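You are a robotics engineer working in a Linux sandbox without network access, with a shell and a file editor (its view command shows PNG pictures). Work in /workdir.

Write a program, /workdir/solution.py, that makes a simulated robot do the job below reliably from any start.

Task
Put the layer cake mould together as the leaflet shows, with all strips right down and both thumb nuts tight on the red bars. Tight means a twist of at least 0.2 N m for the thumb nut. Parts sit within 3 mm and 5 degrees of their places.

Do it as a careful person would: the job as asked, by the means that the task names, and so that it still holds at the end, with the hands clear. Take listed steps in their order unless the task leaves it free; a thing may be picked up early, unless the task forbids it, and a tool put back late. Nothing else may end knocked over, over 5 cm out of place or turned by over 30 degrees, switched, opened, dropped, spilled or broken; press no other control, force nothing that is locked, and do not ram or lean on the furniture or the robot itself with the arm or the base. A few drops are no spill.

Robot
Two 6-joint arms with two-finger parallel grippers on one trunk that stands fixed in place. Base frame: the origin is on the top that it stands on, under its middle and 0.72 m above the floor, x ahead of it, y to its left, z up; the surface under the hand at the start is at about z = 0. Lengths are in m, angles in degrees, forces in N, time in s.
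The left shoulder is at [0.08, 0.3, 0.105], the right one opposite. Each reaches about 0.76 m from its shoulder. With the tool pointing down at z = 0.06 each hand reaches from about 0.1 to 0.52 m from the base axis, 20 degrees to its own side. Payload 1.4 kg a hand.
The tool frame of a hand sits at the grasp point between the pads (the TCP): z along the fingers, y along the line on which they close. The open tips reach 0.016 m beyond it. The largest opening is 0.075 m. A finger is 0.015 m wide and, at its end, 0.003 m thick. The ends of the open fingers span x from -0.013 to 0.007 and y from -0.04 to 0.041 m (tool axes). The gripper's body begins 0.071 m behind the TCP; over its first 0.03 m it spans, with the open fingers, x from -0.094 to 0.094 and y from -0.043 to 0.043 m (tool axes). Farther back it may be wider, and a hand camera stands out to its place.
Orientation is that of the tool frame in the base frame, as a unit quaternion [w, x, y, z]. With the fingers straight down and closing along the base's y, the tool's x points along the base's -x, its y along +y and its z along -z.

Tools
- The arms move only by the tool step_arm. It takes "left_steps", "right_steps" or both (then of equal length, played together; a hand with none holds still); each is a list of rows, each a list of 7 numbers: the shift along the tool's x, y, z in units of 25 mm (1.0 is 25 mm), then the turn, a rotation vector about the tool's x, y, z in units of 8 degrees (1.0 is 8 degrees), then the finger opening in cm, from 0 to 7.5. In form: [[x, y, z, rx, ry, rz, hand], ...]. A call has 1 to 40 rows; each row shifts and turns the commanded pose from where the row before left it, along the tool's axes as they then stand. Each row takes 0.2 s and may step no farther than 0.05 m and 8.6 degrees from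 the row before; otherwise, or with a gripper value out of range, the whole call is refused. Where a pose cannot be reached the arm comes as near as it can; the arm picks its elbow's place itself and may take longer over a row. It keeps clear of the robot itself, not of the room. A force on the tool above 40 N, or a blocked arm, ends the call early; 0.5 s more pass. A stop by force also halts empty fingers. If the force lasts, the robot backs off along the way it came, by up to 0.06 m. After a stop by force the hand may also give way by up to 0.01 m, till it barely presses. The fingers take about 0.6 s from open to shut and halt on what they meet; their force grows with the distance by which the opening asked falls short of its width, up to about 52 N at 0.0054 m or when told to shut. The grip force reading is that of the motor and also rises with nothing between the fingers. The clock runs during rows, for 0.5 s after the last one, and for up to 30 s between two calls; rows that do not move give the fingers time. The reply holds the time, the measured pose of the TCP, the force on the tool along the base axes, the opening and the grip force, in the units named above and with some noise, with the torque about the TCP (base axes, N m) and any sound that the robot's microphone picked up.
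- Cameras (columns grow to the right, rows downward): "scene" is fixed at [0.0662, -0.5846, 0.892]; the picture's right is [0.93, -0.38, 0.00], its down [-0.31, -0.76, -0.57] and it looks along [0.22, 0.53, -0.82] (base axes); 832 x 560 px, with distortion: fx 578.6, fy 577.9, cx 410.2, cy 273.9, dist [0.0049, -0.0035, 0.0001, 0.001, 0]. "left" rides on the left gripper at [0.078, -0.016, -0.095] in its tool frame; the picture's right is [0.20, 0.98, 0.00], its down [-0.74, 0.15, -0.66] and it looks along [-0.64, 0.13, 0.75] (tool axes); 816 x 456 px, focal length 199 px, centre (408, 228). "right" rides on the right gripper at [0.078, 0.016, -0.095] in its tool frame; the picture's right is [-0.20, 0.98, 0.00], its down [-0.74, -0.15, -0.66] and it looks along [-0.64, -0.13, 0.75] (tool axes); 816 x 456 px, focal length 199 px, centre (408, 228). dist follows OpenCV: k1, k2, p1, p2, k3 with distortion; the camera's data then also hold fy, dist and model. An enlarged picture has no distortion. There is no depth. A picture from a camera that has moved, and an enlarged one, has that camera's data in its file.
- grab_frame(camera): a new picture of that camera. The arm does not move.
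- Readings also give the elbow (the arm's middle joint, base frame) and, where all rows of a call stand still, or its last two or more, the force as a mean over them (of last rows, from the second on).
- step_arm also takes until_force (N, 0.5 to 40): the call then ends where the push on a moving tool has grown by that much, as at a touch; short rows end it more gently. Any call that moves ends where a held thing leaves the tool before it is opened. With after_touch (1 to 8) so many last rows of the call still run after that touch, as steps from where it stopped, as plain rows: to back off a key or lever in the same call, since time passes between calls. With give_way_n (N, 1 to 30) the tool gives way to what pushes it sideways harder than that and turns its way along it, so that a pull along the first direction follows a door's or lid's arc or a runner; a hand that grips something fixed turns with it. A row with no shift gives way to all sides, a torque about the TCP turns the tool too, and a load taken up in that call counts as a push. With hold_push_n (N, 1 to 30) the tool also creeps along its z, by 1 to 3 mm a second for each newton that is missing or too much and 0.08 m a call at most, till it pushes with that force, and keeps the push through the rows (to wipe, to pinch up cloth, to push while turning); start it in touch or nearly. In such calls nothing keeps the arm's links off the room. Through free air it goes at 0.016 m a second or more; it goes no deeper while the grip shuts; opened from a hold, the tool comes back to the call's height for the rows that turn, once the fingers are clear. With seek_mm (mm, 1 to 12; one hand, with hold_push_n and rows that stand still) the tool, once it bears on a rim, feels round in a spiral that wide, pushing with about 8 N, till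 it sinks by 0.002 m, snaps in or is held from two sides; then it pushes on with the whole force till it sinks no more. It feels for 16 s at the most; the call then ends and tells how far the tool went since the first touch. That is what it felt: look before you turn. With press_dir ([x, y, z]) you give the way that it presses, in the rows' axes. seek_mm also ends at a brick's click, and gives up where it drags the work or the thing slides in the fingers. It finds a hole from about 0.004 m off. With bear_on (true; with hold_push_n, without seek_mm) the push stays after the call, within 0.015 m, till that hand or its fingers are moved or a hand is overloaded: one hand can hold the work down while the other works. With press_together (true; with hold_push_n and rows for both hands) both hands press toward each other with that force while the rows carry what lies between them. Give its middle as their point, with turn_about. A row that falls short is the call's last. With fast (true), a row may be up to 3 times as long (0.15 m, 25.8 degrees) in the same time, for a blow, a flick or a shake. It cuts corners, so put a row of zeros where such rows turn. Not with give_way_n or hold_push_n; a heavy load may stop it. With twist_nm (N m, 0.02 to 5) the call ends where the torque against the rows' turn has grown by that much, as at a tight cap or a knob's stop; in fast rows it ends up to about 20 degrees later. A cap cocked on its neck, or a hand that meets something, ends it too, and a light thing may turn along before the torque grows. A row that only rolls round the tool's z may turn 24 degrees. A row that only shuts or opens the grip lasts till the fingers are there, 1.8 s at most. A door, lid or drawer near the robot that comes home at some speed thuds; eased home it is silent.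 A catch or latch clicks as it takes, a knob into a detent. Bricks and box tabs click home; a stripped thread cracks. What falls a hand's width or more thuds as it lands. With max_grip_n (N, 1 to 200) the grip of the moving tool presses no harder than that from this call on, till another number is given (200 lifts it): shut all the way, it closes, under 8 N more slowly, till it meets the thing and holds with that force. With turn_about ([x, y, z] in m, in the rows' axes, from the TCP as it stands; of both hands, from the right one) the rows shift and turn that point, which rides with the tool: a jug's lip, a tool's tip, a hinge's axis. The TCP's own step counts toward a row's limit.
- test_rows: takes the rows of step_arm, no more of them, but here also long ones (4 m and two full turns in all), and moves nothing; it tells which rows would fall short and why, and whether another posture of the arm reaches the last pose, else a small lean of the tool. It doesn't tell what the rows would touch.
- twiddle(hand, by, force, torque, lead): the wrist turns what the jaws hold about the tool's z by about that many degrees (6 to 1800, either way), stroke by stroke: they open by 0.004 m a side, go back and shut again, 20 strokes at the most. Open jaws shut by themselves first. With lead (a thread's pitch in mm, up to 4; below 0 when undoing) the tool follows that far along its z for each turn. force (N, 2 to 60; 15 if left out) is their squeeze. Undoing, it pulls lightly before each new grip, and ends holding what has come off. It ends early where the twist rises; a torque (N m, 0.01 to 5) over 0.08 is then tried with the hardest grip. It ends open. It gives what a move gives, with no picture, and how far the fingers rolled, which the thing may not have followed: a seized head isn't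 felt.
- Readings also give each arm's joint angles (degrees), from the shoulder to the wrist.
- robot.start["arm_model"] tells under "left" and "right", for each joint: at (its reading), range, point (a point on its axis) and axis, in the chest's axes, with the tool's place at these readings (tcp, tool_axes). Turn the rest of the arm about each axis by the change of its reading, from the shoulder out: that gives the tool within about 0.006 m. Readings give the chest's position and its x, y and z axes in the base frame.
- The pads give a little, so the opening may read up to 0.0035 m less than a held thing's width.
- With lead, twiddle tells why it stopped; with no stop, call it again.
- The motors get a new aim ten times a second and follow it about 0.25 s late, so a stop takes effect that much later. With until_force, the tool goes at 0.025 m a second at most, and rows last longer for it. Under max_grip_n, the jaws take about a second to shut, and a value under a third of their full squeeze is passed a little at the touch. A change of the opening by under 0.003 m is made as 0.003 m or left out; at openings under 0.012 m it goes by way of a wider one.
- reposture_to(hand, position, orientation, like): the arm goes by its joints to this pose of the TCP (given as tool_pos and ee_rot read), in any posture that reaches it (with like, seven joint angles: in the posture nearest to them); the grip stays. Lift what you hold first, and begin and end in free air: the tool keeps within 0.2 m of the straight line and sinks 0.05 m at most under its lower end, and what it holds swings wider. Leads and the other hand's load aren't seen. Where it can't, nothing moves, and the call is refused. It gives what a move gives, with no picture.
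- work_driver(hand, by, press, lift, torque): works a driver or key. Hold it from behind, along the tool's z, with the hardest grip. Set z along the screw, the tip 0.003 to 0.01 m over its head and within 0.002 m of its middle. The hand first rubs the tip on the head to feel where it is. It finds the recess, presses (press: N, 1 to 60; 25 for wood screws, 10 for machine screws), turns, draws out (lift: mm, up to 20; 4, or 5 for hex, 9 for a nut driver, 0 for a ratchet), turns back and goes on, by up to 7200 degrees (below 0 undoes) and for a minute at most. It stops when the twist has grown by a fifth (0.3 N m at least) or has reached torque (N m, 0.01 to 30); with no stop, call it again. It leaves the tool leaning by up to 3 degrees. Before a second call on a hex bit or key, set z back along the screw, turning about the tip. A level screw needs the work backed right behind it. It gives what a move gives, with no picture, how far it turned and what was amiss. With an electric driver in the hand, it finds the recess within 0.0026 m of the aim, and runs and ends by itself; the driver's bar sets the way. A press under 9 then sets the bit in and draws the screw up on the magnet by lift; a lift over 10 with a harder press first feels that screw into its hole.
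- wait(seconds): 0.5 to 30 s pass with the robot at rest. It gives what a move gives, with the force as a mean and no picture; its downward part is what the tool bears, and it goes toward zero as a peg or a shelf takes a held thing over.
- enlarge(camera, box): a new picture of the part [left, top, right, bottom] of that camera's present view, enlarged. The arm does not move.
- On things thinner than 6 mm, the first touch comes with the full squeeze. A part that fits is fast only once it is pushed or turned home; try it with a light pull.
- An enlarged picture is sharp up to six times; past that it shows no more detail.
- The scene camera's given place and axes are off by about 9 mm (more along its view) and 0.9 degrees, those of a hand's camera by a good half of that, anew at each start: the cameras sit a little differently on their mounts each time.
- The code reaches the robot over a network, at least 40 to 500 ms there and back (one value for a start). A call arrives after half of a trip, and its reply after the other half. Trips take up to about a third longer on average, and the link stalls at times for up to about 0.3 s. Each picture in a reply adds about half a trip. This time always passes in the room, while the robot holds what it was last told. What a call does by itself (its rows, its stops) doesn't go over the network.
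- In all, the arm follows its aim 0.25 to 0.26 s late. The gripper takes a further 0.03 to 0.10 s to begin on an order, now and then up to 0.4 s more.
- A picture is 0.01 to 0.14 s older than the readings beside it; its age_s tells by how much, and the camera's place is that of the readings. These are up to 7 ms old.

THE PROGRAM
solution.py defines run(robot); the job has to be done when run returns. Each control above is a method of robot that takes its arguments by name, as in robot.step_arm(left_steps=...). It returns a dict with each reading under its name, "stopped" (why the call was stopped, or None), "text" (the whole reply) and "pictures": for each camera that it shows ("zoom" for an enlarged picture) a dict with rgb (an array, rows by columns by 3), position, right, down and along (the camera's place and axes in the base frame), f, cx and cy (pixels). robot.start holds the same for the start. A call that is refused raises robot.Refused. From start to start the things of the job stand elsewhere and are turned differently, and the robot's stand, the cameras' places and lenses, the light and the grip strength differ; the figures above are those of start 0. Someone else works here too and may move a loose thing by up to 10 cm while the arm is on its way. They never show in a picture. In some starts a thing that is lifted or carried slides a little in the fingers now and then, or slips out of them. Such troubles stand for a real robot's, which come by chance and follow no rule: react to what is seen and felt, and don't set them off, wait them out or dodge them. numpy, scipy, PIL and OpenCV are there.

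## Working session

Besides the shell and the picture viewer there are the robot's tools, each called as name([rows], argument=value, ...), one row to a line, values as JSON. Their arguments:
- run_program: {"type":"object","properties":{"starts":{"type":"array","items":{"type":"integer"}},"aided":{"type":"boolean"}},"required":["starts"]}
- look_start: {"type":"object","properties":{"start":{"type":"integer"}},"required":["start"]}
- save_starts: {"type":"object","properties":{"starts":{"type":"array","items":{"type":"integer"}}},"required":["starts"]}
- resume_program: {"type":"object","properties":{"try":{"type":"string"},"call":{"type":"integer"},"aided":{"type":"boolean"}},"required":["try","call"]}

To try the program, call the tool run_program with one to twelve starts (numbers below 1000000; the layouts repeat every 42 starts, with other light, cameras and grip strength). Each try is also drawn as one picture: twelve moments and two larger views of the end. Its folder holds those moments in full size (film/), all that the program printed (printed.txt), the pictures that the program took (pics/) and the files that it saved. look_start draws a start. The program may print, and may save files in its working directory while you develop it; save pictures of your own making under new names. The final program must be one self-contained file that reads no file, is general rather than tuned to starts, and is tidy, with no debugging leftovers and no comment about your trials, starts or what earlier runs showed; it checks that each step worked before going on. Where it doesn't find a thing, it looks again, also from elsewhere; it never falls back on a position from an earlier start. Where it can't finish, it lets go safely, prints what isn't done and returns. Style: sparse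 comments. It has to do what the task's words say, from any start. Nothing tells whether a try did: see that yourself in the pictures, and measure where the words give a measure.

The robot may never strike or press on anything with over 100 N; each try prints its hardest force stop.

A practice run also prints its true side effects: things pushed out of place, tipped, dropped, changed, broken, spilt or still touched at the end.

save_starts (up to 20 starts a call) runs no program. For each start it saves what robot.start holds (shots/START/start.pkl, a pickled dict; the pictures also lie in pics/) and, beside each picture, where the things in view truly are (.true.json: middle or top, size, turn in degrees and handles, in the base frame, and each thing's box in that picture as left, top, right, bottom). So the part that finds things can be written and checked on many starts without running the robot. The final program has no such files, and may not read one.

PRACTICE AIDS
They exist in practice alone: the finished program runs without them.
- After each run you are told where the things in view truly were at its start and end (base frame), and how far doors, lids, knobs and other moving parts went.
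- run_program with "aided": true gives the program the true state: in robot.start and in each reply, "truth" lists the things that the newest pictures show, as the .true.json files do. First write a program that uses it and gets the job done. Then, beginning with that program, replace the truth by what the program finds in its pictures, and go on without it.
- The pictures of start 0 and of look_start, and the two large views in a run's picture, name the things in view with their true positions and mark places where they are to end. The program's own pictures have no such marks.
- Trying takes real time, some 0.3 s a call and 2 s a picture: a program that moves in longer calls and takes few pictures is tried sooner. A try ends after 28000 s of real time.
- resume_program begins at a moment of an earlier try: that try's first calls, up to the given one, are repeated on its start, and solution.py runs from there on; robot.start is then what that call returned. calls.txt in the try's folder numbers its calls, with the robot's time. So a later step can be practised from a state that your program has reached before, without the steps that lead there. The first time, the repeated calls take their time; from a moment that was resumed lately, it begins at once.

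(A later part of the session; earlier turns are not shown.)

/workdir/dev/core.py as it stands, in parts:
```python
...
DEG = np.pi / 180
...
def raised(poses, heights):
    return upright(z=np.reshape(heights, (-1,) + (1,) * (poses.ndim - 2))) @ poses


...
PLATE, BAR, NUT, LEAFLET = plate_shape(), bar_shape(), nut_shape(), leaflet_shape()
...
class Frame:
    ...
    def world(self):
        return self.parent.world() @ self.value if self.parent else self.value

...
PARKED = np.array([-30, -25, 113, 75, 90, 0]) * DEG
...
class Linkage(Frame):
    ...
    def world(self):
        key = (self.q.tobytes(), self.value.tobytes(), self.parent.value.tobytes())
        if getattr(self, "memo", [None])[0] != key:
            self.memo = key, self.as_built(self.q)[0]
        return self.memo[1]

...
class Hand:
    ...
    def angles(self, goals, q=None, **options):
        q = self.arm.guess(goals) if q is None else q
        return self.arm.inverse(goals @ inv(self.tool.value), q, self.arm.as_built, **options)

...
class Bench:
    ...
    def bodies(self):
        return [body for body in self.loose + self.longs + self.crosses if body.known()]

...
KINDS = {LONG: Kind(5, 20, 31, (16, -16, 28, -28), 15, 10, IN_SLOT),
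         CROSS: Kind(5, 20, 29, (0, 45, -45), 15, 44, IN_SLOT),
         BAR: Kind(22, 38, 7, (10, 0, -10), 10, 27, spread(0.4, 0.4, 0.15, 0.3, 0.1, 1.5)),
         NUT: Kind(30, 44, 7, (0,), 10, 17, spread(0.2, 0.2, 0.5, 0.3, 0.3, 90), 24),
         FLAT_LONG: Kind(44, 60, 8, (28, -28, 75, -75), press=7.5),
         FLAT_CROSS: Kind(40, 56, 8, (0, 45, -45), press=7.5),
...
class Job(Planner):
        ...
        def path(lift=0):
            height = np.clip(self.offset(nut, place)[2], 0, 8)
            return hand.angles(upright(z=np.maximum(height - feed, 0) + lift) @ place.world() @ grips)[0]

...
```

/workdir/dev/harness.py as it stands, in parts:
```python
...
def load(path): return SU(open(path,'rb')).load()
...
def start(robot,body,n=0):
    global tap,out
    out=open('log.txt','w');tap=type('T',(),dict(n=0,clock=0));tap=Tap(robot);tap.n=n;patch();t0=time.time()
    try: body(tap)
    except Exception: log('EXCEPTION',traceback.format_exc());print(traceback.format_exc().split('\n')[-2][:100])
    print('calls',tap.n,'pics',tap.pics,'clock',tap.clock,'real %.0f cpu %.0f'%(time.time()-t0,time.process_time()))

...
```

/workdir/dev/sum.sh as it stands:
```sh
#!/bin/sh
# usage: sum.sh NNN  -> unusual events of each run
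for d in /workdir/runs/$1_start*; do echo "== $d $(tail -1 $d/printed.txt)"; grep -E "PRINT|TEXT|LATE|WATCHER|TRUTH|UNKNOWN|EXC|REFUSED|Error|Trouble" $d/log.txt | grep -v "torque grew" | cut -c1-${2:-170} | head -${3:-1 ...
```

```bash
cd /workdir/dev; cat parts/h_job.py
```

```text
# The job

SLIDE = spread(0.7, 0.05, 0.7, 0.15, 0.7, 0.05)   # of a part in the fingers
CREEP = spread(0.4, 0.4, 0, 0, 0, 0.15)           # of a thing on the table
SLIP = spread(5, 0.1, 5, 0.3, 9, 0.1)             # the same, when it slides in earnest
SWIVEL = spread(0, 0, 0, 0, 0, 1.5)               # of a bar on its stud
ACROSS = spread(3, 3, 3, 1, 1, 1)                 # of a part in one hand as the other sees it
PITCH, TWIST = 1.25, 0.38                         # the studs' thread; N m to tighten to


class Job(Planner):
    def __init__(self, robot):
        super().__init__(robot)
        self.done = {}

    def look(self, camera, box=None):
        return self.hide_fingers(self.view(camera, box))

    def travel(self, hand, goal):
        """Takes the hand over everything to above the goal posture."""
        up, across = self.route(hand, goal)
        if abs(up[-1] - up[0]).max() > DEG:
            hand.follow(up, 25 if up[0, 2] > 55 * DEG else 8)
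        for q in across:
            hand.swing(q)
        hand.follow(across[-1:])

    def descend(self, hand, goal):
        """Comes down from above to the goal pose."""
        q, miss = hand.angles(goal, hand.arm.q, slack=2 * DEG)
        if miss > 2:
            raise Trouble(f"the {hand.side} arm can't reach")
        if norm(hand.miss(self.column(hand, q, hand.tool.world()[2, 3])[-1])[:3]) > 20:
            self.travel(hand, q)
        hand.follow(self.column(hand, q, hand.tool.world()[2, 3])[::-1], 10)

    def park(self, hand):
        if abs(hand.arm.q - PARKED).max() > 5 * DEG:
            self.travel(hand, PARKED)

    def use(self, hand):
        self.active, self.watcher = hand, None
        self.park(self.other(hand))

    def tour(self, hand, points, count):
        """Views of these points from as many different postures."""
        used = []
        for _ in range(count):
            self.use(hand)
            seen, eyes = self.sight(hand, points, PARKED)
            worth = seen - norm(eyes - points.mean(0), axis=1) / 1500
            for posture in used:
                worth -= 0.4 * np.exp(-(norm(LOOKOUTS - posture, axis=1) / (50 * DEG)) ** 2)
            used.append(self.lookout(hand, worth, PARKED))
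            self.travel(hand, used[-1])
            if not hand.calibrated and hand.gap > 70:
                hand.calibrated = self.fit_fingers(hand)
            yield self.look(hand.camera)

    def watch(self, hand, goal, base):
        """Sends the other hand to look on from the side, for one camera tells depth badly."""
        other, tool = self.other(hand), hand.poses(goal)
        part = mapped(tool @ hand.held.value, hand.held.shape.points[::10])
        seen, eyes = self.sight(other, part, goal)
        ground = self.sight(other, mapped(base.world(), base.shape.patches[0][0][::3]), goal)[0]
        rays = part.mean(0) - eyes
        distances = norm(rays, axis=1)
        worth = seen * (1 + 0.7 * abs(rays @ tool[:3, 1]) / distances) + ground - distances / 700
        with suppress(Trouble):
            self.travel(other, self.lookout(other, worth, goal))
            self.watcher = other if self.confirm(self.look(other.camera), base) else None

    def look_down(self):
        for hand in self.hands:
            self.park(hand)
        self.overview = self.look(self.scene)
        self.scan(self.overview)

    def survey(self):
        self.look_down()
        for hand in self.hands:
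            hand.calibrated = self.fit_fingers(hand)
            place = self.plate.world() if self.plate.known() else self.plate.last
            for view in self.tour(hand, mapped(place, PLATE.patches[0][0]), 4):
                self.scan(view)

    def find(self, body):
        """Looks for a thing from above, then with the hands where it was, then all over the table."""
        if not body.known():
            self.look_down()
        areas = [body.last[:3, 3] * (1, 1, 0) + circle(100, 0, 12),
                 *(circle(150, 0, 12) + (400, y, 0) for y in (300, -300, 0))]
        for points in areas:
            for hand in sorted(self.hands, key=lambda hand: norm(hand.arm.stand[:3, 3] - points.mean(0))):
                for view in self.tour(hand, points, 0 if body.known() else 2):
                    self.scan(view)
                    if body.handled and body.value is None:
                        self.spot(view, body)
        if not body.known():
            raise Trouble(f"the {body.shape.name} is not to be found")

    def spot(self, view, part):
        """Finds a lost part in a view, and then once more in an enlargement, which tells its sides apart."""
        self.locate([view, self.overview], part, 0.55)
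        if part.known():
            box = view.camera.box_around(mapped(part.world(), 1.3 * part.shape.points))
            hint, last = (part.shape, part.parent, part.value, DROPPED), part.last
            part.forget()
            part.last = last
            self.locate([self.look(view.camera, box), self.overview], part, 0.45, [hint])

    def check(self, hand, base):
        """Looks at the base, which must be where it is thought to be, and at what is held."""
        views, fit, part = [self.look(hand.camera)], None, hand.held
        if part and not hand.holds(KINDS[part.shape].width):
            raise Trouble(f"the {part.shape.name} has slipped out")
        if base:
            base.loosen(CREEP)
            fit = self.confirm(views[0], base)
            if not fit:
                base.loosen(ON_TABLE * (0.5, 0.5, 0, 0, 0, 0.5))
                hand.arm.loosen(np.full(12, 0.3 * DEG))
                fit = self.confirm(views[0], base)
            if not fit:
                base.forget()
                if not base.handled:
                    self.search(views[0], base)
                raise Trouble(f"the {base.shape.name} is not where it was")
        if self.watcher:
            points = np.vstack([mapped(body.world(), body.shape.points) for body in (base, part) if body])
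            view = self.look(self.watcher.camera, self.watcher.camera.box_around(points))
            views += [view] if self.confirm(view, base) else []
        if part and not self.track(views, part, SLIDE, SLIP):
            raise Trouble(f"the {part.shape.name} can't be made out in the fingers")
        return fit, views

    def pinch(self, hand, part, origin, grip):
        """Shuts the fingers on a part, with the tool at the pose grip from origin."""
        kind, base = KINDS[part.shape], part.parent or part
        above = raised(grip, part.shape.height - kind.z + 8)[0]
        self.use(hand)
        self.travel(hand, hand.angles(origin.world() @ above)[0])
        hand.opening = kind.opening
        self.check(hand, base)
        self.descend(hand, origin.world() @ above)
        fit, _ = self.check(hand, base)
        part.handled = True
        if fit.support(part) < 0.3:
            part.forget()
            raise Trouble(f"the {part.shape.name} is not where it was")
        hand.settle(origin.world() @ above, 3)
        hand.clasp(origin.world() @ raised(grip, -kind.press)[0], kind.width, part.shape.name)

    def take(self, hand, part, grip):
        """Notes that the fingers hold a part, which they have drawn true to their pads."""
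        part.attach(hand.tool)
        hand.held = part
        part.loosen(spread(0.5, 1, 0.5, 2, 0.5, 1.5))
        rows = [1, 3, 5]
        self.belief.measure((adjoint(part.value) @ part.jacobian_from(hand.tool))[rows],
                            -untwist(part.value @ grip)[rows], (0.2, 0.7 * DEG, 0.3 * DEG))

    def pick(self, hand, part, grip):
        self.pinch(hand, part, part, grip)
        self.take(hand, part, grip)
        hand.rise(KINDS[part.shape].rise)

    def hand_over(self, giver, place):
        """Passes a part in the air to the other hand, which takes it the right way up."""
        part, taker = giver.held, self.other(giver)
        proper, side = part.shape.proper, part.shape.side
        self.use(giver)
        self.check(giver, None)
        posture, grip = self.meeting(giver, place)
        self.travel(giver, posture)
        taker.opening = KINDS[proper].opening + WIDER
        self.travel(taker, taker.angles(part.world() @ grip @ BACK[2])[0])
        try:
            for back in BACK[:0:-1]:
                taker.settle(part.world() @ grip @ back, 3)
                if not giver.holds(KINDS[part.shape].width):
                    raise Trouble(f"the {proper.name} has slipped out")
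                if not self.track([self.look(taker.camera)], part, ACROSS, 2 * ACROSS):
                    raise Trouble(f"the {proper.name} can't be made out in the other hand")
            taker.settle(part.world() @ grip @ BACK[1], 2)
            taker.clasp(part.world() @ grip, KINDS[proper].width, proper.name)
        except Trouble:
            part.loosen(3 * ACROSS)
            taker.withdraw(45)
            raise
        giver.grip(KINDS[part.shape].opening + WIDER)
        giver.held, part.shape = None, proper
        part.reset(part.value @ side, ACROSS / 2)
        self.take(taker, part, inv(side) @ grip)
        giver.withdraw(45)
        taker.withdraw(45)

    def aim(self, hand, place, height):
        """The tool's pose that holds its part so high over the place."""
        return raised(place.world(), height)[0] @ inv(hand.held.value)

    def offset(self, part, place):
        """How the part lies against the place, in the place's axes, whichever way round it is."""
        offsets = untwist(inv(place.world()) @ part.world() @ KINDS[part.shape].turns)
        return offsets[abs(offsets[:, 5]).argmin()]

    def seated(self, part, place):
        """A groove is too shallow to tell by height alone, so a long strip must lie true in it."""
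        x, y, z, roll, pitch, yaw = self.offset(part, place)
        if part.shape is LONG and place.base is self.plate and (abs(x) > 2 or abs(y) + 100 * abs(yaw) > 1.5):
            return False
        level = part.shape is NUT or np.hypot(roll, pitch) < 5 * DEG
        return level and np.hypot(x, y) < 6 and z < rest(part, place) + 3

    def line_up(self, hand, place, hover):
        for _ in range(2):
            hand.settle(self.aim(hand, place, hover), 1)
            self.check(hand, place.base)
            if norm(self.offset(hand.held, place)[:2]) < 1.5:
                break

    def lower(self, hand, place):
        """Lowers the part by stages until it sinks no more or is pushed aside, and pushes it home."""
        height, floor = self.offset(hand.held, place)[2], rest(hand.held, place)
        for _ in range(8):
            down = height < floor + 3
            goal = height - 8 if down else max(height - 14, floor - 2)
            hand.follow(hand.straight(self.aim(hand, place, goal)), 2.5, free=False)
            before, (x, y, height) = height, self.offset(hand.held, place)[:3]
            self.note("lowered", hand, hand.held, place)
            if height > before - (3 if down else 1.5) or np.hypot(x, y) > 3:
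                break

    def put(self, hand, place):
        part, grip = hand.held, hand.held.value
        kind = KINDS[part.shape]
        hover = kind.hover if place.base else kind.rise
        self.use(hand)
        goal = hand.angles(self.aim(hand, place, hover))[0]
        self.travel(hand, goal)
        if place.base:
            self.watch(hand, goal, place.base)
        self.check(hand, place.base)
        shift = np.zeros(2)
        for attempt in range(6):
            slide = untwist(inv(grip) @ part.value)
            if norm(slide[:3]) > 4 or norm(slide[3:]) > 5 * DEG:
                raise Trouble(f"the {part.shape.name} has slid in the fingers")
            trial = Place(place.base, place.value @ upright(*shift))
            if attempt == 0:
                self.descend(hand, self.aim(hand, place, hover))
            if place.base:
                self.line_up(hand, trial, hover)
            self.lower(hand, trial)
            self.check(hand, place.base)
            self.note("seen", hand, part, place)
            if not place.base or self.seated(part, place):
                return self.release(hand, place)
            miss = self.offset(part, place)[:2]
            shift = np.clip(shift - 0.5 * miss + 0.8 * (attempt > 0) * circle(1, 0, 3)[attempt % 3, :2], -1.8, 1.8)
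            hand.follow(hand.straight(self.aim(hand, place, hover + 1)), 6)
        raise Trouble(f"the {part.shape.name} does not go in")

    def release(self, hand, place):
        part = hand.held
        kind = KINDS[part.shape]
        hand.relax()
        hand.grip(kind.opening)
        part.attach(place.base)
        hand.held = None
        part.loosen(SETTLING)
        resting = self.offset(part, place) - (0, 0, rest(part, place), 0, 0, 0)
        axes = (inv(part.world()) @ place.world())[:3, :3]
        self.belief.measure(np.kron(np.eye(2), axes.T) @ part.jacobian_from(place.base), -resting,
                            kind.play if place.base else ON_TABLE)
        hand.rise(part.shape.height - kind.z + 8)
        if not place.base:
            self.check(hand, part)
        elif not self.track(self.check(hand, place.base)[1], part, 0 * SETTLING, 3 * SETTLING, 0.4):
            part.forget()
            raise Trouble(f"the {part.shape.name} did not stay")
        self.note("released", hand, part, place)

    def note(self, *arguments):
        pass

    def install(self, part, place):
        """Moves a part until it sits in its place. False if it has come to lie where no hand gets at it."""
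        for _ in range(6):
            for body in (self.plate, part.parent if isinstance(part.parent, Body) else part, part):
                self.find(body)
            if part.parent is self.plate and self.seated(part, place):
                return True
            move = self.plan(part, place)
            if move.cost == np.inf:
                if any(hand.held for hand in self.hands):
                    raise Trouble(f"the {part.shape.name} can't be set down as it is held")
                return False
            if not move.hand.held:
                self.pick(move.hand, part, move.grip)
            if move.place:
                self.put(move.hand, move.place)
            else:
                self.hand_over(move.hand, place)
        raise Trouble(f"the {part.shape.name} does not stay in its place")

    def recover(self):
        """Takes stock after a step that went wrong."""
        if self.active:
            self.setbacks.append(self.active.tool.world())
        for hand in self.hands:
            hand.relax()
            if hand.held and not hand.holds(KINDS[hand.held.shape].width):
                hand.held.forget()
                hand.held = None
            if not hand.held and hand.opening == 0:
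                hand.grip(hand.gap + 15)

    def persist(self, step, *arguments):
        """Tries a step again and again."""
        for _ in range(6):
            try:
                return step(*arguments)
            except (Trouble, self.robot.Refused) as trouble:
                print("Once more:", trouble)
                self.recover()
        return step(*arguments)

    def askew(self, bar):
        return abs(self.offset(bar, self.done[bar])[5]) > 3 * DEG

    def straighten(self, bar):
        """Turns a bar back by shutting the fingers on it as it ought to lie."""
        kind, place = KINDS[BAR], self.done[bar]
        grips = np.concatenate(kind.turns[:, None] @ grip_pose(kind.z, *grid((-45, 45), range(-30, 31, 10)).T))
        move = cheapest(Move(cost, hand, grip) for hand in self.hands for grip, cost in
                        zip(grips, self.rate(hand, place.world() @ grips, 20, kind, [bar, self.plate])))
        if move.cost == np.inf:
            raise Trouble("no hand can straighten the clamp bar")
        self.pinch(move.hand, bar, place, move.grip)
        move.hand.grip(kind.opening)
        move.hand.rise(17)
        if not self.track(self.check(move.hand, self.plate)[1], bar, SWIVEL * 3, SWIVEL * 3):
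            raise Trouble("the clamp bar can't be made out")

    def screw(self, nut, place):
        """Turns a nut down stroke by stroke until the twist twice stops the hand."""
        self.find(self.plate)
        bar = self.occupant(BAR, place)
        if self.askew(bar):
            self.straighten(bar)
        hand, grips = self.stroke(nut, place)
        feed = np.linspace(0, PITCH * (len(grips) - 1) / 36, len(grips))

        def path(lift=0):
            height = np.clip(self.offset(nut, place)[2], 0, 8)
            return hand.angles(upright(z=np.maximum(height - feed, 0) + lift) @ place.world() @ grips)[0]

        self.use(hand)
        hand.opening = KINDS[NUT].opening
        self.travel(hand, path()[len(grips) // 2])
        self.check(hand, self.plate)
        self.descend(hand, hand.poses(path(5)[len(grips) // 2]))
        stops = 0
        for _ in range(int(10 / feed[-1]) + 4):
            back = path(5)
            hand.follow([*back[norm(back - hand.arm.q, axis=1).argmin()::-1], path()[0]], turn=15)
            nut.loosen(spread(0.1, 0.1, 1, 0.2, 0.2, 0))
            bar.loosen(SWIVEL)
            self.check(hand, self.plate)
            self.note("stroke", hand, nut, place)
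            self.note("bar", hand, bar, self.done[bar])
            if self.askew(bar) and self.offset(nut, place)[2] > 1:
                raise Trouble("the clamp bar has turned")
            forth = path()
            hand.settle(hand.poses(forth[0]), 2.5)
            hand.grip(0)
            gripped = hand.holds(KINDS[NUT].width)
            stopped = gripped and hand.follow(forth, turn=3 if stops else 7.5, free=False, twist_nm=TWIST)
            if stopped:
                hand.relax()
            hand.grip(KINDS[NUT].opening)
            stops = stops + 1 if stopped and "torque" in stopped else 0
            if stops > 1 and self.offset(nut, place)[2] < 1.5:
                return hand.rise(12)
        raise Trouble("a thumb nut does not get tight")

    def next_part(self, parts, places):
        """The part and the place to do next: the hardest, while there is most room.

        Of the cross strips it is the easiest, for until one is in, the long strips tip over readily.
        """
        for body in (self.plate, *(part.parent or part for part in parts)):
            self.find(body)
        costs = np.array([[self.transfer(part, part.world(), place).cost for place in places] for part in parts])
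        rows, columns = linear_sum_assignment(np.minimum(costs, 20))
        for row, column in sorted(zip(rows, columns), key=costs.__getitem__, reverse=parts[0].shape is not CROSS):
            if self.plan(parts[row], places[column]).cost < np.inf:
                return parts[row], places[column]
        raise Trouble(f"no hand can bring a {parts[0].shape.name} to its place")

    def assemble(self):
        self.persist(self.survey)
        for shape, group in ((LONG, self.longs), (CROSS, self.crosses), (BAR, self.bars), (NUT, self.nuts)):
            parts, places = list(group), self.places[shape]
            for _ in range(3 * len(group)):
                part, place = self.persist(self.next_part, parts, places)
                if self.persist(self.install, part, place):
                    if shape is NUT:
                        self.persist(self.screw, part, place)
                    self.done[part] = place
                    parts.remove(part)
                    places = [other for other in places if other is not place]
                if not parts:
                    break
            else:
                raise Trouble(f"a {shape.name} can't be got at")
        self.persist(self.inspect)

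    def inspect(self):
        """Looks the mould over from several sides; only parts that sit true stay counted as done."""
        self.find(self.plate)
        for part in self.done:
            part.loosen(SETTLING + SWIVEL * (part.shape is BAR))
        points = mapped(self.plate.world(), border(100, 80, 50))
        fits = [self.confirm(view, self.plate) for hand in self.hands for view in self.tour(hand, points, 2)]
        if not any(fits):
            self.plate.forget()
            raise Trouble("the mould can't be made out")
        for part, place in list(self.done.items()):
            offset, support = self.offset(part, place), max(fit.support(part) for fit in fits if fit)
            self.note("inspected %.2f" % support, self.active, part, place)
            if support < 0.4 or norm(offset[:3]) > 3 or norm(offset[3:5 if part.shape is NUT else 6]) > 5 * DEG:
                del self.done[part]

    def let_go(self, hand):
        """Sets down what the hand holds: in a free place, on the table or else right where it is."""
        part = hand.held
        for places in (self.vacancies(part), self.clearings(part)):
            with suppress(Trouble, self.robot.Refused):
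                move = cheapest(self.transfer(part, None, place) for place in places)
                if hand.held and move.cost < np.inf:
                    self.put(hand, move.place)
        if hand.held:
            with suppress(Trouble, self.robot.Refused):
                down = raised(hand.tool.world(), -part.world()[2, 3])[0]
                hand.follow(hand.straight(down), 5, free=False, until_force=12)
            hand.grip(KINDS[part.shape].opening)
            hand.held = None

    def finish(self):
        """Gets the hands clear and tells what is not done."""
        for hand in sorted(self.hands, key=lambda hand: hand is not self.active):
            with suppress(Exception):
                if hand.held:
                    self.let_go(hand)
                self.park(hand)
        for parts in (self.longs, self.crosses, self.bars, self.nuts):
            missing = len(set(parts) - set(self.done))
            if missing:
                print(f"Not done: {missing} of the {len(parts)} {parts[0].shape.name}s.")


def run(robot):
    job = Job(robot)
    try:
        job.assemble()
    except Exception as trouble:
        print("Giving up:", trouble)
    job.finish()
```

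```bash
cd /workdir; cat > solution.py <<'E'
import sys; sys.path.insert(0,'/workdir/dev')
import harness as H, core
def run(robot): H.start(robot,core.run)
E
cat runs/046_start67/printed.txt runs/046_start71/printed.txt runs/046_start83/printed.txt; ls runs/046_start67 runs/046_start67/pics | head -30; wc -l runs/046_start67/calls.txt runs/046_start71/calls.txt
```

```text
Once more: the long strip has slid in the fingers
Once more: the long strip did not stay
Once more: no hand can bring a long strip to its place
Once more: no hand can bring a long strip to its place
Once more: no hand can bring a long strip to its place
Once more: no hand can bring a long strip to its place
Once more: no hand can bring a long strip to its place
Once more: no hand can bring a long strip to its place
Giving up: no hand can bring a long strip to its place
Not done: 1 of the 4 long strips.
Not done: 3 of the 3 cross strips.
Not done: 2 of the 2 clamp bars.
Not done: 2 of the 2 thumb nuts.
Once more: the long strip does not go in
Once more: the long strip does not go in
Once more: the long strip does not go in
Once more: no hand can bring a thumb nut to its place
Once more: no hand can bring a thumb nut to its place
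Once more: no hand can bring a thumb nut to its place
Once more: no hand can bring a thumb nut to its place
Once more: no hand can bring a thumb nut to its place
Once more: no hand can bring a thumb nut to its place
Giving up: no hand can bring a thumb nut to its place
Not done: 2 of the 2 thumb nuts.
Once more: the long strip has slid in the fingers
Once more: stopped in row 5 (left hand): the held thing left the tool; the commanded pose is now the measured one
Once more: the right arm was held up
Once more: the thumb nut can't be made out in the other hand
Once more: the thumb nut can't be made out in the other hand
Once more: the thumb nut can't be made out in the other hand
runs/046_start67:
calls.txt
film
film.png
pics
printed.txt
solution.py

runs/046_start67/pics:
000_left.json
000_left.png
000_right.json
000_right.png
000_scene.json
000_scene.png
008_scene.json
008_scene.png
009_left.json
009_left.png
010_zoom.json
010_zoom.png
016_left.json
016_left.png
020_left.json
020_left.png
024_left.json
024_left.png
027_left.json
027_left.png
028_right.json
  225 runs/046_start67/calls.txt
  641 runs/046_start71/calls.txt
  866 total
```

run_program(starts=[71,67], aided=true)

```text
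start 71: the program ran to its end; ended at 1120 s after 707 calls; force stops 0; side effects: none; picture: runs/047_start71/film.png
truly, at the start (base frame, m): mould base plate middle [0.358, -0.092, 0.039], turned 75.0 degrees; long mould strip middle [0.236, 0.226, 0.031], turned -89.0 degrees; long mould strip middle [0.276, 0.227, 0.031], turned -89.0 degrees; long mould strip middle [0.316, 0.227, 0.031], turned -89.0 degrees; long mould strip middle [0.356, 0.228, 0.031], turned -89.0 degrees; cross mould strip middle [0.215, -0.374, 0.029], turned -96.0 degrees; cross mould strip middle [0.255, -0.378, 0.029], turned -96.0 degrees; cross mould strip middle [0.295, -0.382, 0.029], turned -96.0 degrees; clamp bar middle [0.394, -0.379, 0.008], turned -94.0 degrees; clamp bar middle [0.453, -0.4, 0.008], turned -89.0 degrees; thumb nut middle [0.535, -0.106, 0.008], turned -121.0 degrees; thumb nut middle [0.536, -0.031, 0.008], turned -98.0 degrees; long strip holder middle [0.296, 0.227, 0.011], turned -89.0 degrees; cross strip holder middle [0.255, -0.378, 0.011], turned -96.0 degrees; leaflet middle [0.682, -0.093, 0.133], turned -87.0 degrees; sieve middle [0.67, -0.54, 0.046], turned -100.0 degrees
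truly, at the end (base frame, m): mould base plate middle [0.357, -0.092, 0.039], turned 75.0 degrees; long mould strip middle [0.292, -0.074, 0.031], turned -105.0 degrees; long mould strip middle [0.422, -0.11, 0.031], turned 75.0 degrees; long mould strip middle [0.336, -0.086, 0.031], turned -105.0 degrees; long mould strip middle [0.379, -0.098, 0.031], turned 75.0 degrees; cross mould strip middle [0.372, -0.038, 0.033], turned -15.0 degrees; cross mould strip middle [0.342, -0.145, 0.033], turned -15.0 degrees; cross mould strip middle [0.357, -0.092, 0.033], turned -15.0 degrees; clamp bar middle [0.38, -0.007, 0.055], turned -15.0 degrees; clamp bar middle [0.334, -0.177, 0.055], turned -16.0 degrees; thumb nut middle [0.334, -0.177, 0.071], turned 159.0 degrees; thumb nut middle [0.536, -0.031, 0.008], turned -98.0 degrees; cross strip holder middle [0.255, -0.378, 0.011], turned -96.0 degrees; long strip holder middle [0.295, 0.227, 0.011], turned -89.0 degrees
calls 706 pics 245 clock 1120.1 real 1471 cpu 230

start 67: the program ran to its end; ended at 1123 s after 659 calls; force stops 0; side effects: none; picture: runs/047_start67/film.png
truly, at the start (base frame, m): mould base plate middle [0.404, 0.039, 0.039], turned -164.0 degrees; long mould strip middle [0.162, 0.365, 0.031], turned -99.0 degrees; long mould strip middle [0.201, 0.358, 0.031], turned -99.0 degrees; long mould strip middle [0.241, 0.352, 0.031], turned -99.0 degrees; long mould strip middle [0.28, 0.345, 0.031], turned -99.0 degrees; cross mould strip middle [0.141, -0.218, 0.029], turned -92.0 degrees; cross mould strip middle [0.181, -0.219, 0.029], turned -92.0 degrees; cross mould strip middle [0.221, -0.22, 0.029], turned -92.0 degrees; clamp bar middle [0.317, -0.238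, 0.008], turned -88.0 degrees; clamp bar middle [0.4, -0.208, 0.008], turned -62.0 degrees; thumb nut middle [0.485, 0.279, 0.008], turned 172.0 degrees; thumb nut middle [0.366, 0.228, 0.008], turned -122.0 degrees; long strip holder middle [0.221, 0.355, 0.011], turned -99.0 degrees; cross strip holder middle [0.181, -0.219, 0.011], turned -92.0 degrees; sieve middle [0.67, -0.39, 0.046], turned -100.0 degrees; leaflet middle [0.68, 0.074, 0.133], turned -90.0 degrees
truly, at the end (base frame, m): mould base plate middle [0.404, 0.04, 0.039], turned -164.0 degrees; long mould strip middle [0.422, -0.025, 0.031], turned 16.0 degrees; long mould strip middle [0.385, 0.105, 0.031], turned -164.0 degrees; long mould strip middle [0.398, 0.061, 0.031], turned -164.0 degrees; long mould strip middle [0.41, 0.018, 0.031], turned -164.0 degrees; cross mould strip middle [0.457, 0.055, 0.033], turned -74.0 degrees; cross mould strip middle [0.404, 0.04, 0.033], turned -74.0 degrees; cross mould strip middle [0.351, 0.024, 0.033], turned -74.0 degrees; clamp bar middle [0.487, 0.064, 0.055], turned -75.0 degrees; clamp bar middle [0.32, 0.016, 0.055], turned 106.0 degrees; thumb nut middle [0.488, 0.064, 0.071], turned -55.0 degrees; thumb nut middle [0.319, 0.015, 0.071], turned -49.0 degrees; long strip holder middle [0.221, 0.355, 0.011], turned -99.0 degrees; cross strip holder middle [0.181, -0.219, 0.011], turned -92.0 degrees
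calls 658 pics 187 clock 1123.3 real 1522 cpu 207
```

```bash
cd /workdir; dev/sum.sh 047 220 30; grep -nE "plan |at leaflet|at thumb|SNAPSHOT" runs/047_start71/log.txt | cut -c1-200 | tail -50
```

```text
== /workdir/runs/047_start67 calls 658 pics 187 clock 1123.3 real 1522 cpu 207
[  50   75.5] REFUSED reposture_to it found no way there; nothing moved
[ 327  499.1] PRINT Once more: the clamp bar has slid in the fingers
[ 372  560.0] PRINT Once more: the clamp bar has slid in the fingers
== /workdir/runs/047_start71 calls 706 pics 245 clock 1120.1 real 1471 cpu 230
[  50   77.1] REFUSED reposture_to it found no way there; nothing moved
[ 141  206.3] PRINT Once more: the long strip does not go in
[ 202  287.1] PRINT Once more: the long strip does not go in
[ 268  373.7] PRINT Once more: the long strip does not go in
[ 691 1061.4] PRINT Once more: no hand can bring a thumb nut to its place
[ 693 1068.9] PRINT Once more: no hand can bring a thumb nut to its place
[ 695 1076.9] PRINT Once more: no hand can bring a thumb nut to its place
[ 697 1085.6] PRINT Once more: no hand can bring a thumb nut to its place
[ 699 1094.2] PRINT Once more: no hand can bring a thumb nut to its place
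[ 701 1102.4] PRINT Once more: no hand can bring a thumb nut to its place
[ 703 1110.3] PRINT Giving up: no hand can bring a thumb nut to its place
[ 706 1120.1] PRINT Not done: 1 of the 2 thumb nuts.
227:[ 141  206.3] SNAPSHOT recover
228:[ 143  208.4] SNAPSHOT install
229:[ 143  208.4] plan LONG 4.00 left lean 15 [-30.02   0.08  41.43] to base plate [  0.  -22.5   9. ]
313:[ 202  287.1] SNAPSHOT recover
314:[ 204  289.1] SNAPSHOT install
315:[ 204  289.1] plan LONG 6.37 left lean 16 [-30.06   0.12  41.27] to base plate [  0.  -22.5   9. ]
405:[ 268  373.7] SNAPSHOT recover
406:[ 270  375.7] SNAPSHOT install
407:[ 270  375.7] plan LONG 5.68 left lean 16 [-30.03   0.15  41.24] to long strip holder [ 0. 60.  9.]
443:[ 299  416.0] plan LONG 2.49 left lean 20 [20.92  0.   43.04] to base plate [  0.  -22.5   9. ]
484:[ 332  461.0] plan LONG 1.41 left lean 15 [-19.85   0.    43.43] to base plate [ 0.  22.5  9. ]
485:[ 332  461.0] SNAPSHOT install
486:[ 332  461.0] plan LONG 1.41 left lean 15 [-19.85   0.    43.43] to base plate [ 0.  22.5  9. ]
527:[ 365  506.9] plan LONG 0.86 left lean 5 [-17.63   0.    43.91] to base plate [ 0.  67.5  9. ]
528:[ 365  506.9] SNAPSHOT install
529:[ 365  506.9] plan LONG 0.86 left lean 5 [-17.63   0.    43.91] to base plate [ 0.  67.5  9. ]
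574:[ 402  555.8] plan CROSS 0.55 right lean 5 [ 1.63  0.   41.91] to base plate [ 0.  0. 13.]
575:[ 402  555.8] SNAPSHOT install
576:[ 402  555.8] plan CROSS 0.55 right lean 5 [ 1.63  0.   41.91] to base plate [ 0.  0. 13.]
627:[ 442  616.9] plan CROSS 0.55 right lean 5 [ 1.63  0.   41.91] to base plate [-56.   0.  13.]
628:[ 442  616.9] SNAPSHOT install
629:[ 442  616.9] plan CROSS 0.55 right lean 5 [ 1.63  0.   41.91] to base plate [-56.   0.  13.]
680:[ 481  670.9] plan CROSS 0.66 right lean 5 [ 1.63  0.   41.91] to base plate [56.  0. 13.]
681:[ 481  670.9] SNAPSHOT install
682:[ 481  670.9] plan CROSS 0.66 right lean 5 [ 1.63  0.   41.91] to base plate [56.  0. 13.]
731:[ 519  724.0] plan BAR 1.05 right lean 10 [ 2.75  0.   19.72] to base plate [88.  0. 47.]
732:[ 519  724.0] SNAPSHOT install
733:[ 519  724.0] plan BAR 1.05 right lean 10 [ 2.75  0.   19.72] to base plate [88.  0. 47.]
776:[ 553  771.3] plan BAR 0.57 right lean 0 [-0.5  0.  20. ] to base plate [-88.   0.  47.]
777:[ 553  771.3] SNAPSHOT install
778:[ 553  771.3] plan BAR 0.57 right lean 0 [-0.5  0.  20. ] to base plate [-88.   0.  47.]
821:[ 587  818.2] plan NUT inf left lean 35 [ 7.87  0.   17.36] to base plate [88.  0. 63.]
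822:[ 587  818.2] plan NUT 3.51 right lean 25 [-1.54  5.74 18.57] to base plate [-88.   0.  63.]
823:[ 587  818.2] SNAPSHOT install
824:[ 587  818.2] plan NUT 3.51 right lean 25 [-1.54  5.74 18.57] to base plate [-88.   0.  63.]
869:[ 623  878.5] SNAPSHOT screw
870:[ 623  878.5] plan stroke right 25 lean 0
969:[ 691 1061.4] plan NUT inf left lean 35 [ 7.87  0.   17.36] to base plate [88.  0. 63.]
971:[ 691 1061.4] SNAPSHOT recover
972:[ 693 1068.9] plan NUT inf left lean 35 [ 7.87  0.   17.36] to base plate [88.  0. 63.]
974:[ 693 1068.9] SNAPSHOT recover
975:[ 695 1076.9] plan NUT inf left lean 35 [ 7.87  0.   17.36] to base plate [88.  0. 63.]
977:[ 695 1076.9] SNAPSHOT recover
978:[ 697 1085.6] plan NUT inf left lean 35 [ 7.87  0.   17.36] to base plate [88.  0. 63.]
980:[ 697 1085.6] SNAPSHOT recover
981:[ 699 1094.2] plan NUT inf left lean 35 [ 7.87  0.   17.36] to base plate [88.  0. 63.]
983:[ 699 1094.2] SNAPSHOT recover
984:[ 701 1102.4] plan NUT inf left lean 35 [ 7.87  0.   17.36] to base plate [88.  0. 63.]
986:[ 701 1102.4] SNAPSHOT recover
987:[ 703 1110.3] plan NUT inf left lean 35 [ 7.87  0.   17.36] to base plate [88.  0. 63.]
```

View /workdir/runs/047_start71/film.png

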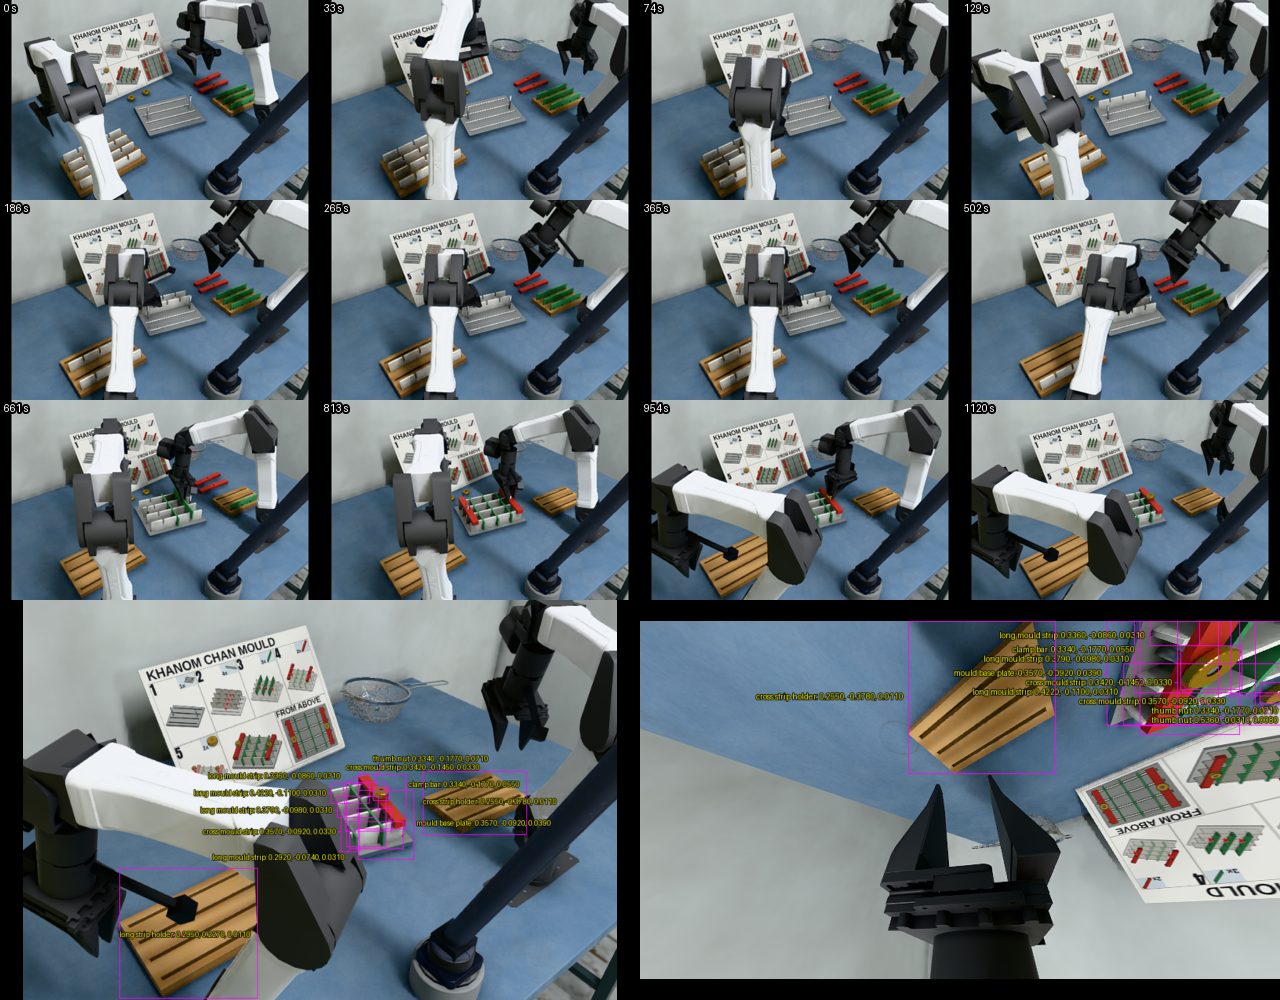

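```bash
cd /workdir; grep -E "^\[.*\] (at |left |right )" runs/047_start71/log.txt | cut -c1-260; cat > tmp/n1.py <<'E'
import sys; sys.path.insert(0,'/workdir/dev')
import harness as H, core
from core import *
H.tap=None
job=H.load(sys.argv[1])
print('leaflet',job.leaflet.world(),job.leaflet_likeness)
for nut in job.nuts:
    if nut in job.done: continue
    print('nut',nut.world()[:3,3])
    kind=KINDS[NUT]
    for hand in job.hands:
        goals=nut.world()@kind.turns[:,None]@kind.grips
        q,miss=hand.angles(raised(goals,(0,kind.rise,kind.rise+30)))
        fine=(miss[:2]<.3).all(0)
        print(hand.side,'fine',fine.sum(),'min miss',miss[:2].max(0).min())
        for i,j in zip(*np.nonzero(fine)):
            room=job.room(hand,q[0,i,j],kind.opening,[nut,job.plate],beside=PARKED)
            wide=job.room(hand,q[0,i,j],kind.opening,set(job.bodies())-{job.leaflet},-99,beside=PARKED)
            print(i*15,-35+5*j,(q[0,i,j]/DEG).round(),'room %.1f wide %.1f'%(room,wide))
E
python tmp/n1.py runs/047_start71/state0691.pkl; cat shots/29/*scene*.true.json 2>/dev/null | head -0; ls shots/29 shots/29/pics
```

```text
[  39   53.8] at base plate [352.04 -92.38   0.48] yaw 73.9 truth ([0.358, -0.092, 0.039], 75.0)
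[  39   53.8] at long strip holder [295.09 226.92  -0.04] yaw -90.3 truth ([0.296, 0.227, 0.011], -89.0)
[  39   53.8] at cross strip holder [ 246.58 -376.35   -0.32] yaw 83.5 truth ([0.255, -0.378, 0.011], -96.0)
[  39   53.8] at clamp bar [ 384.27 -378.98    0.13] yaw 85.1 truth ([0.394, -0.379, 0.008], -94.0)
[  39   53.8] at clamp bar [ 442.47 -400.71    0.07] yaw -89.4 truth ([0.453, -0.4, 0.008], -89.0)
[  39   53.8] at thumb nut [ 527.1  -108.65   -0.16] yaw 80.6 truth ([0.535, -0.106, 0.008], -121.0)
[  39   53.8] at thumb nut [530.3  -33.71  -0.26] yaw -18.6 truth ([0.536, -0.031, 0.008], -98.0)
[  39   53.8] at leaflet [ 574.19 -110.62    7.27] yaw 3.4 truth None
[  39   53.8] left offsets [ 1.31 -0.74 -0.08  0.57  1.82  1.99  0.    0.47  0.51 -1.49  0.    0.  ] base [-0.2  -0.63 -0.49 -0.14 -0.22 -0.01] mount [ 6.29 -1.56 -1.82 -0.13 -0.28  0.  ]
[  39   53.8] right offsets [-0.25  0.51  1.57 -0.04  0.99  1.63  0.    0.13  0.28  1.84 -0.    0.  ] base [-2.4   3.89  2.54  0.42 -1.36  0.  ] mount [ 4.65 -3.41 -6.52  0.25 -0.02 -0.01]
leaflet [[   1.     -0.06   -0.01  578.43]
 [   0.06    1.     -0.01 -115.48]
 [   0.01    0.      1.      7.85]
 [   0.      0.      0.      1.  ]] 1.7017045454545454
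nut [535.89 -38.81  -0.3 ]
left fine 11 min miss 1.2642155881990518e-13
120 -35 [ 29.  61.  40.  53.  63. -44.] room 1.7 wide 2.1
135 -35 [ 31.  54.  54.  41.  71. -29.] room 1.7 wide 2.5
150 -35 [ 32.  51.  60.  34.  80. -14.] room 0.3 wide 0.3
150 -30 [ 33.  57.  46.  47.  81. -15.] room 0.0 wide 0.0
165 -35 [34. 50. 62. 33. 89. -0.] room 1.7 wide 2.4
165 -30 [34. 56. 48. 45. 89. -0.] room 0.0 wide 0.0
180 -35 [36. 51. 59. 36. 99. 14.] room -16.8 wide 8.6
180 -30 [36. 58. 45. 48. 97. 14.] room -13.7 wide 0.5
195 -35 [ 38.  55.  51.  43. 108.  29.] room -30.0 wide 18.7
285 30 [ 22.  65.  41.  64.  60. 111.] room -28.2 wide -28.2
285 35 [ 21.  63.  47.  57.  55. 111.] room -29.7 wide -29.7
right fine 32 min miss 4.5130130353893126e-14
105 20 [ 19.  54.  55.  61.  71. 112.] room -5.6 wide -5.6
105 25 [ 18.  52.  60.  56.  66. 112.] room -4.2 wide -4.2
105 30 [ 16.  51.  65.  51.  61. 111.] room -2.6 wide -2.6
105 35 [ 15.  51.  69.  46.  56. 111.] room -8.5 wide -8.5
165 -35 [ 36.  59.  42.  63. 121.  64.] room 1.7 wide 2.4
180 -35 [ 35.  50.  60.  46. 116.  47.] room -16.8 wide 8.6
180 -30 [ 33.  54.  51.  54. 112.  47.] room -13.7 wide 0.5
195 -35 [ 33.  44.  70.  34. 109.  30.] room -30.0 wide 18.7
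195 -30 [ 32.  49.  61.  44. 106.  31.] room -21.2 wide 9.9
195 -25 [ 31.  54.  49.  54. 103.  31.] room -9.8 wide 1.6
210 -35 [ 32.  41.  76.  27. 100.  15.] room -17.3 wide 18.0
210 -30 [31. 46. 66. 37. 99. 16.] room -9.1 wide 9.3
210 -25 [30. 52. 55. 48. 97. 16.] room 0.9 wide 0.9
225 -35 [30. 40. 78. 24. 91.  1.] room -19.3 wide 8.2
225 -30 [29. 45. 68. 35. 91.  1.] room -10.4 wide 0.1
225 -25 [29. 51. 57. 46. 90.  1.] room 0.0 wide 0.0
240 -35 [ 27.  41.  77.  26.  81. -13.] room -19.0 wide 2.1
240 -30 [ 28.  45.  68.  36.  82. -13.] room -9.7 wide 0.0
240 -25 [ 28.  51.  56.  47.  83. -13.] room 0.0 wide 0.0
255 -35 [ 26.  43.  73.  31.  72. -27.] room 0.3 wide 0.3
255 -30 [ 26.  47.  63.  41.  75. -28.] room 0.0 wide 0.0
255 -25 [ 27.  53.  52.  51.  77. -28.] room 0.0 wide 0.0
270 -35 [ 24.  47.  64.  41.  64. -43.] room 1.7 wide 2.8
270 -30 [ 25.  51.  55.  49.  68. -44.] room 0.0 wide 0.0
270 -25 [ 26.  57.  44.  59.  72. -44.] room 0.0 wide 0.0
285 -35 [ 23.  55.  50.  56.  58. -60.] room 1.7 wide 2.1
285 -30 [ 24.  59.  41.  63.  63. -60.] room 1.6 wide 1.6
345 15 [  38.   61.   40.   72.  103. -111.] room 0.0 wide 11.5
345 20 [  40.   58.   47.   67.  108. -109.] room 0.0 wide 18.2
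345 25 [  41.   57.   52.   62.  113. -108.] room -1.0 wide 18.3
345 30 [  42.   56.   56.   58.  118. -108.] room -2.7 wide 18.4
345 35 [  44.   55.   60.   54.  123. -107.] room -4.1 wide 18.5
shots/29:
pics
start.pkl

shots/29/pics:
000_left.json
000_left.png
000_left.true.json
000_right.json
000_right.png
000_right.true.json
000_scene.json
000_scene.png
000_scene.true.json
```

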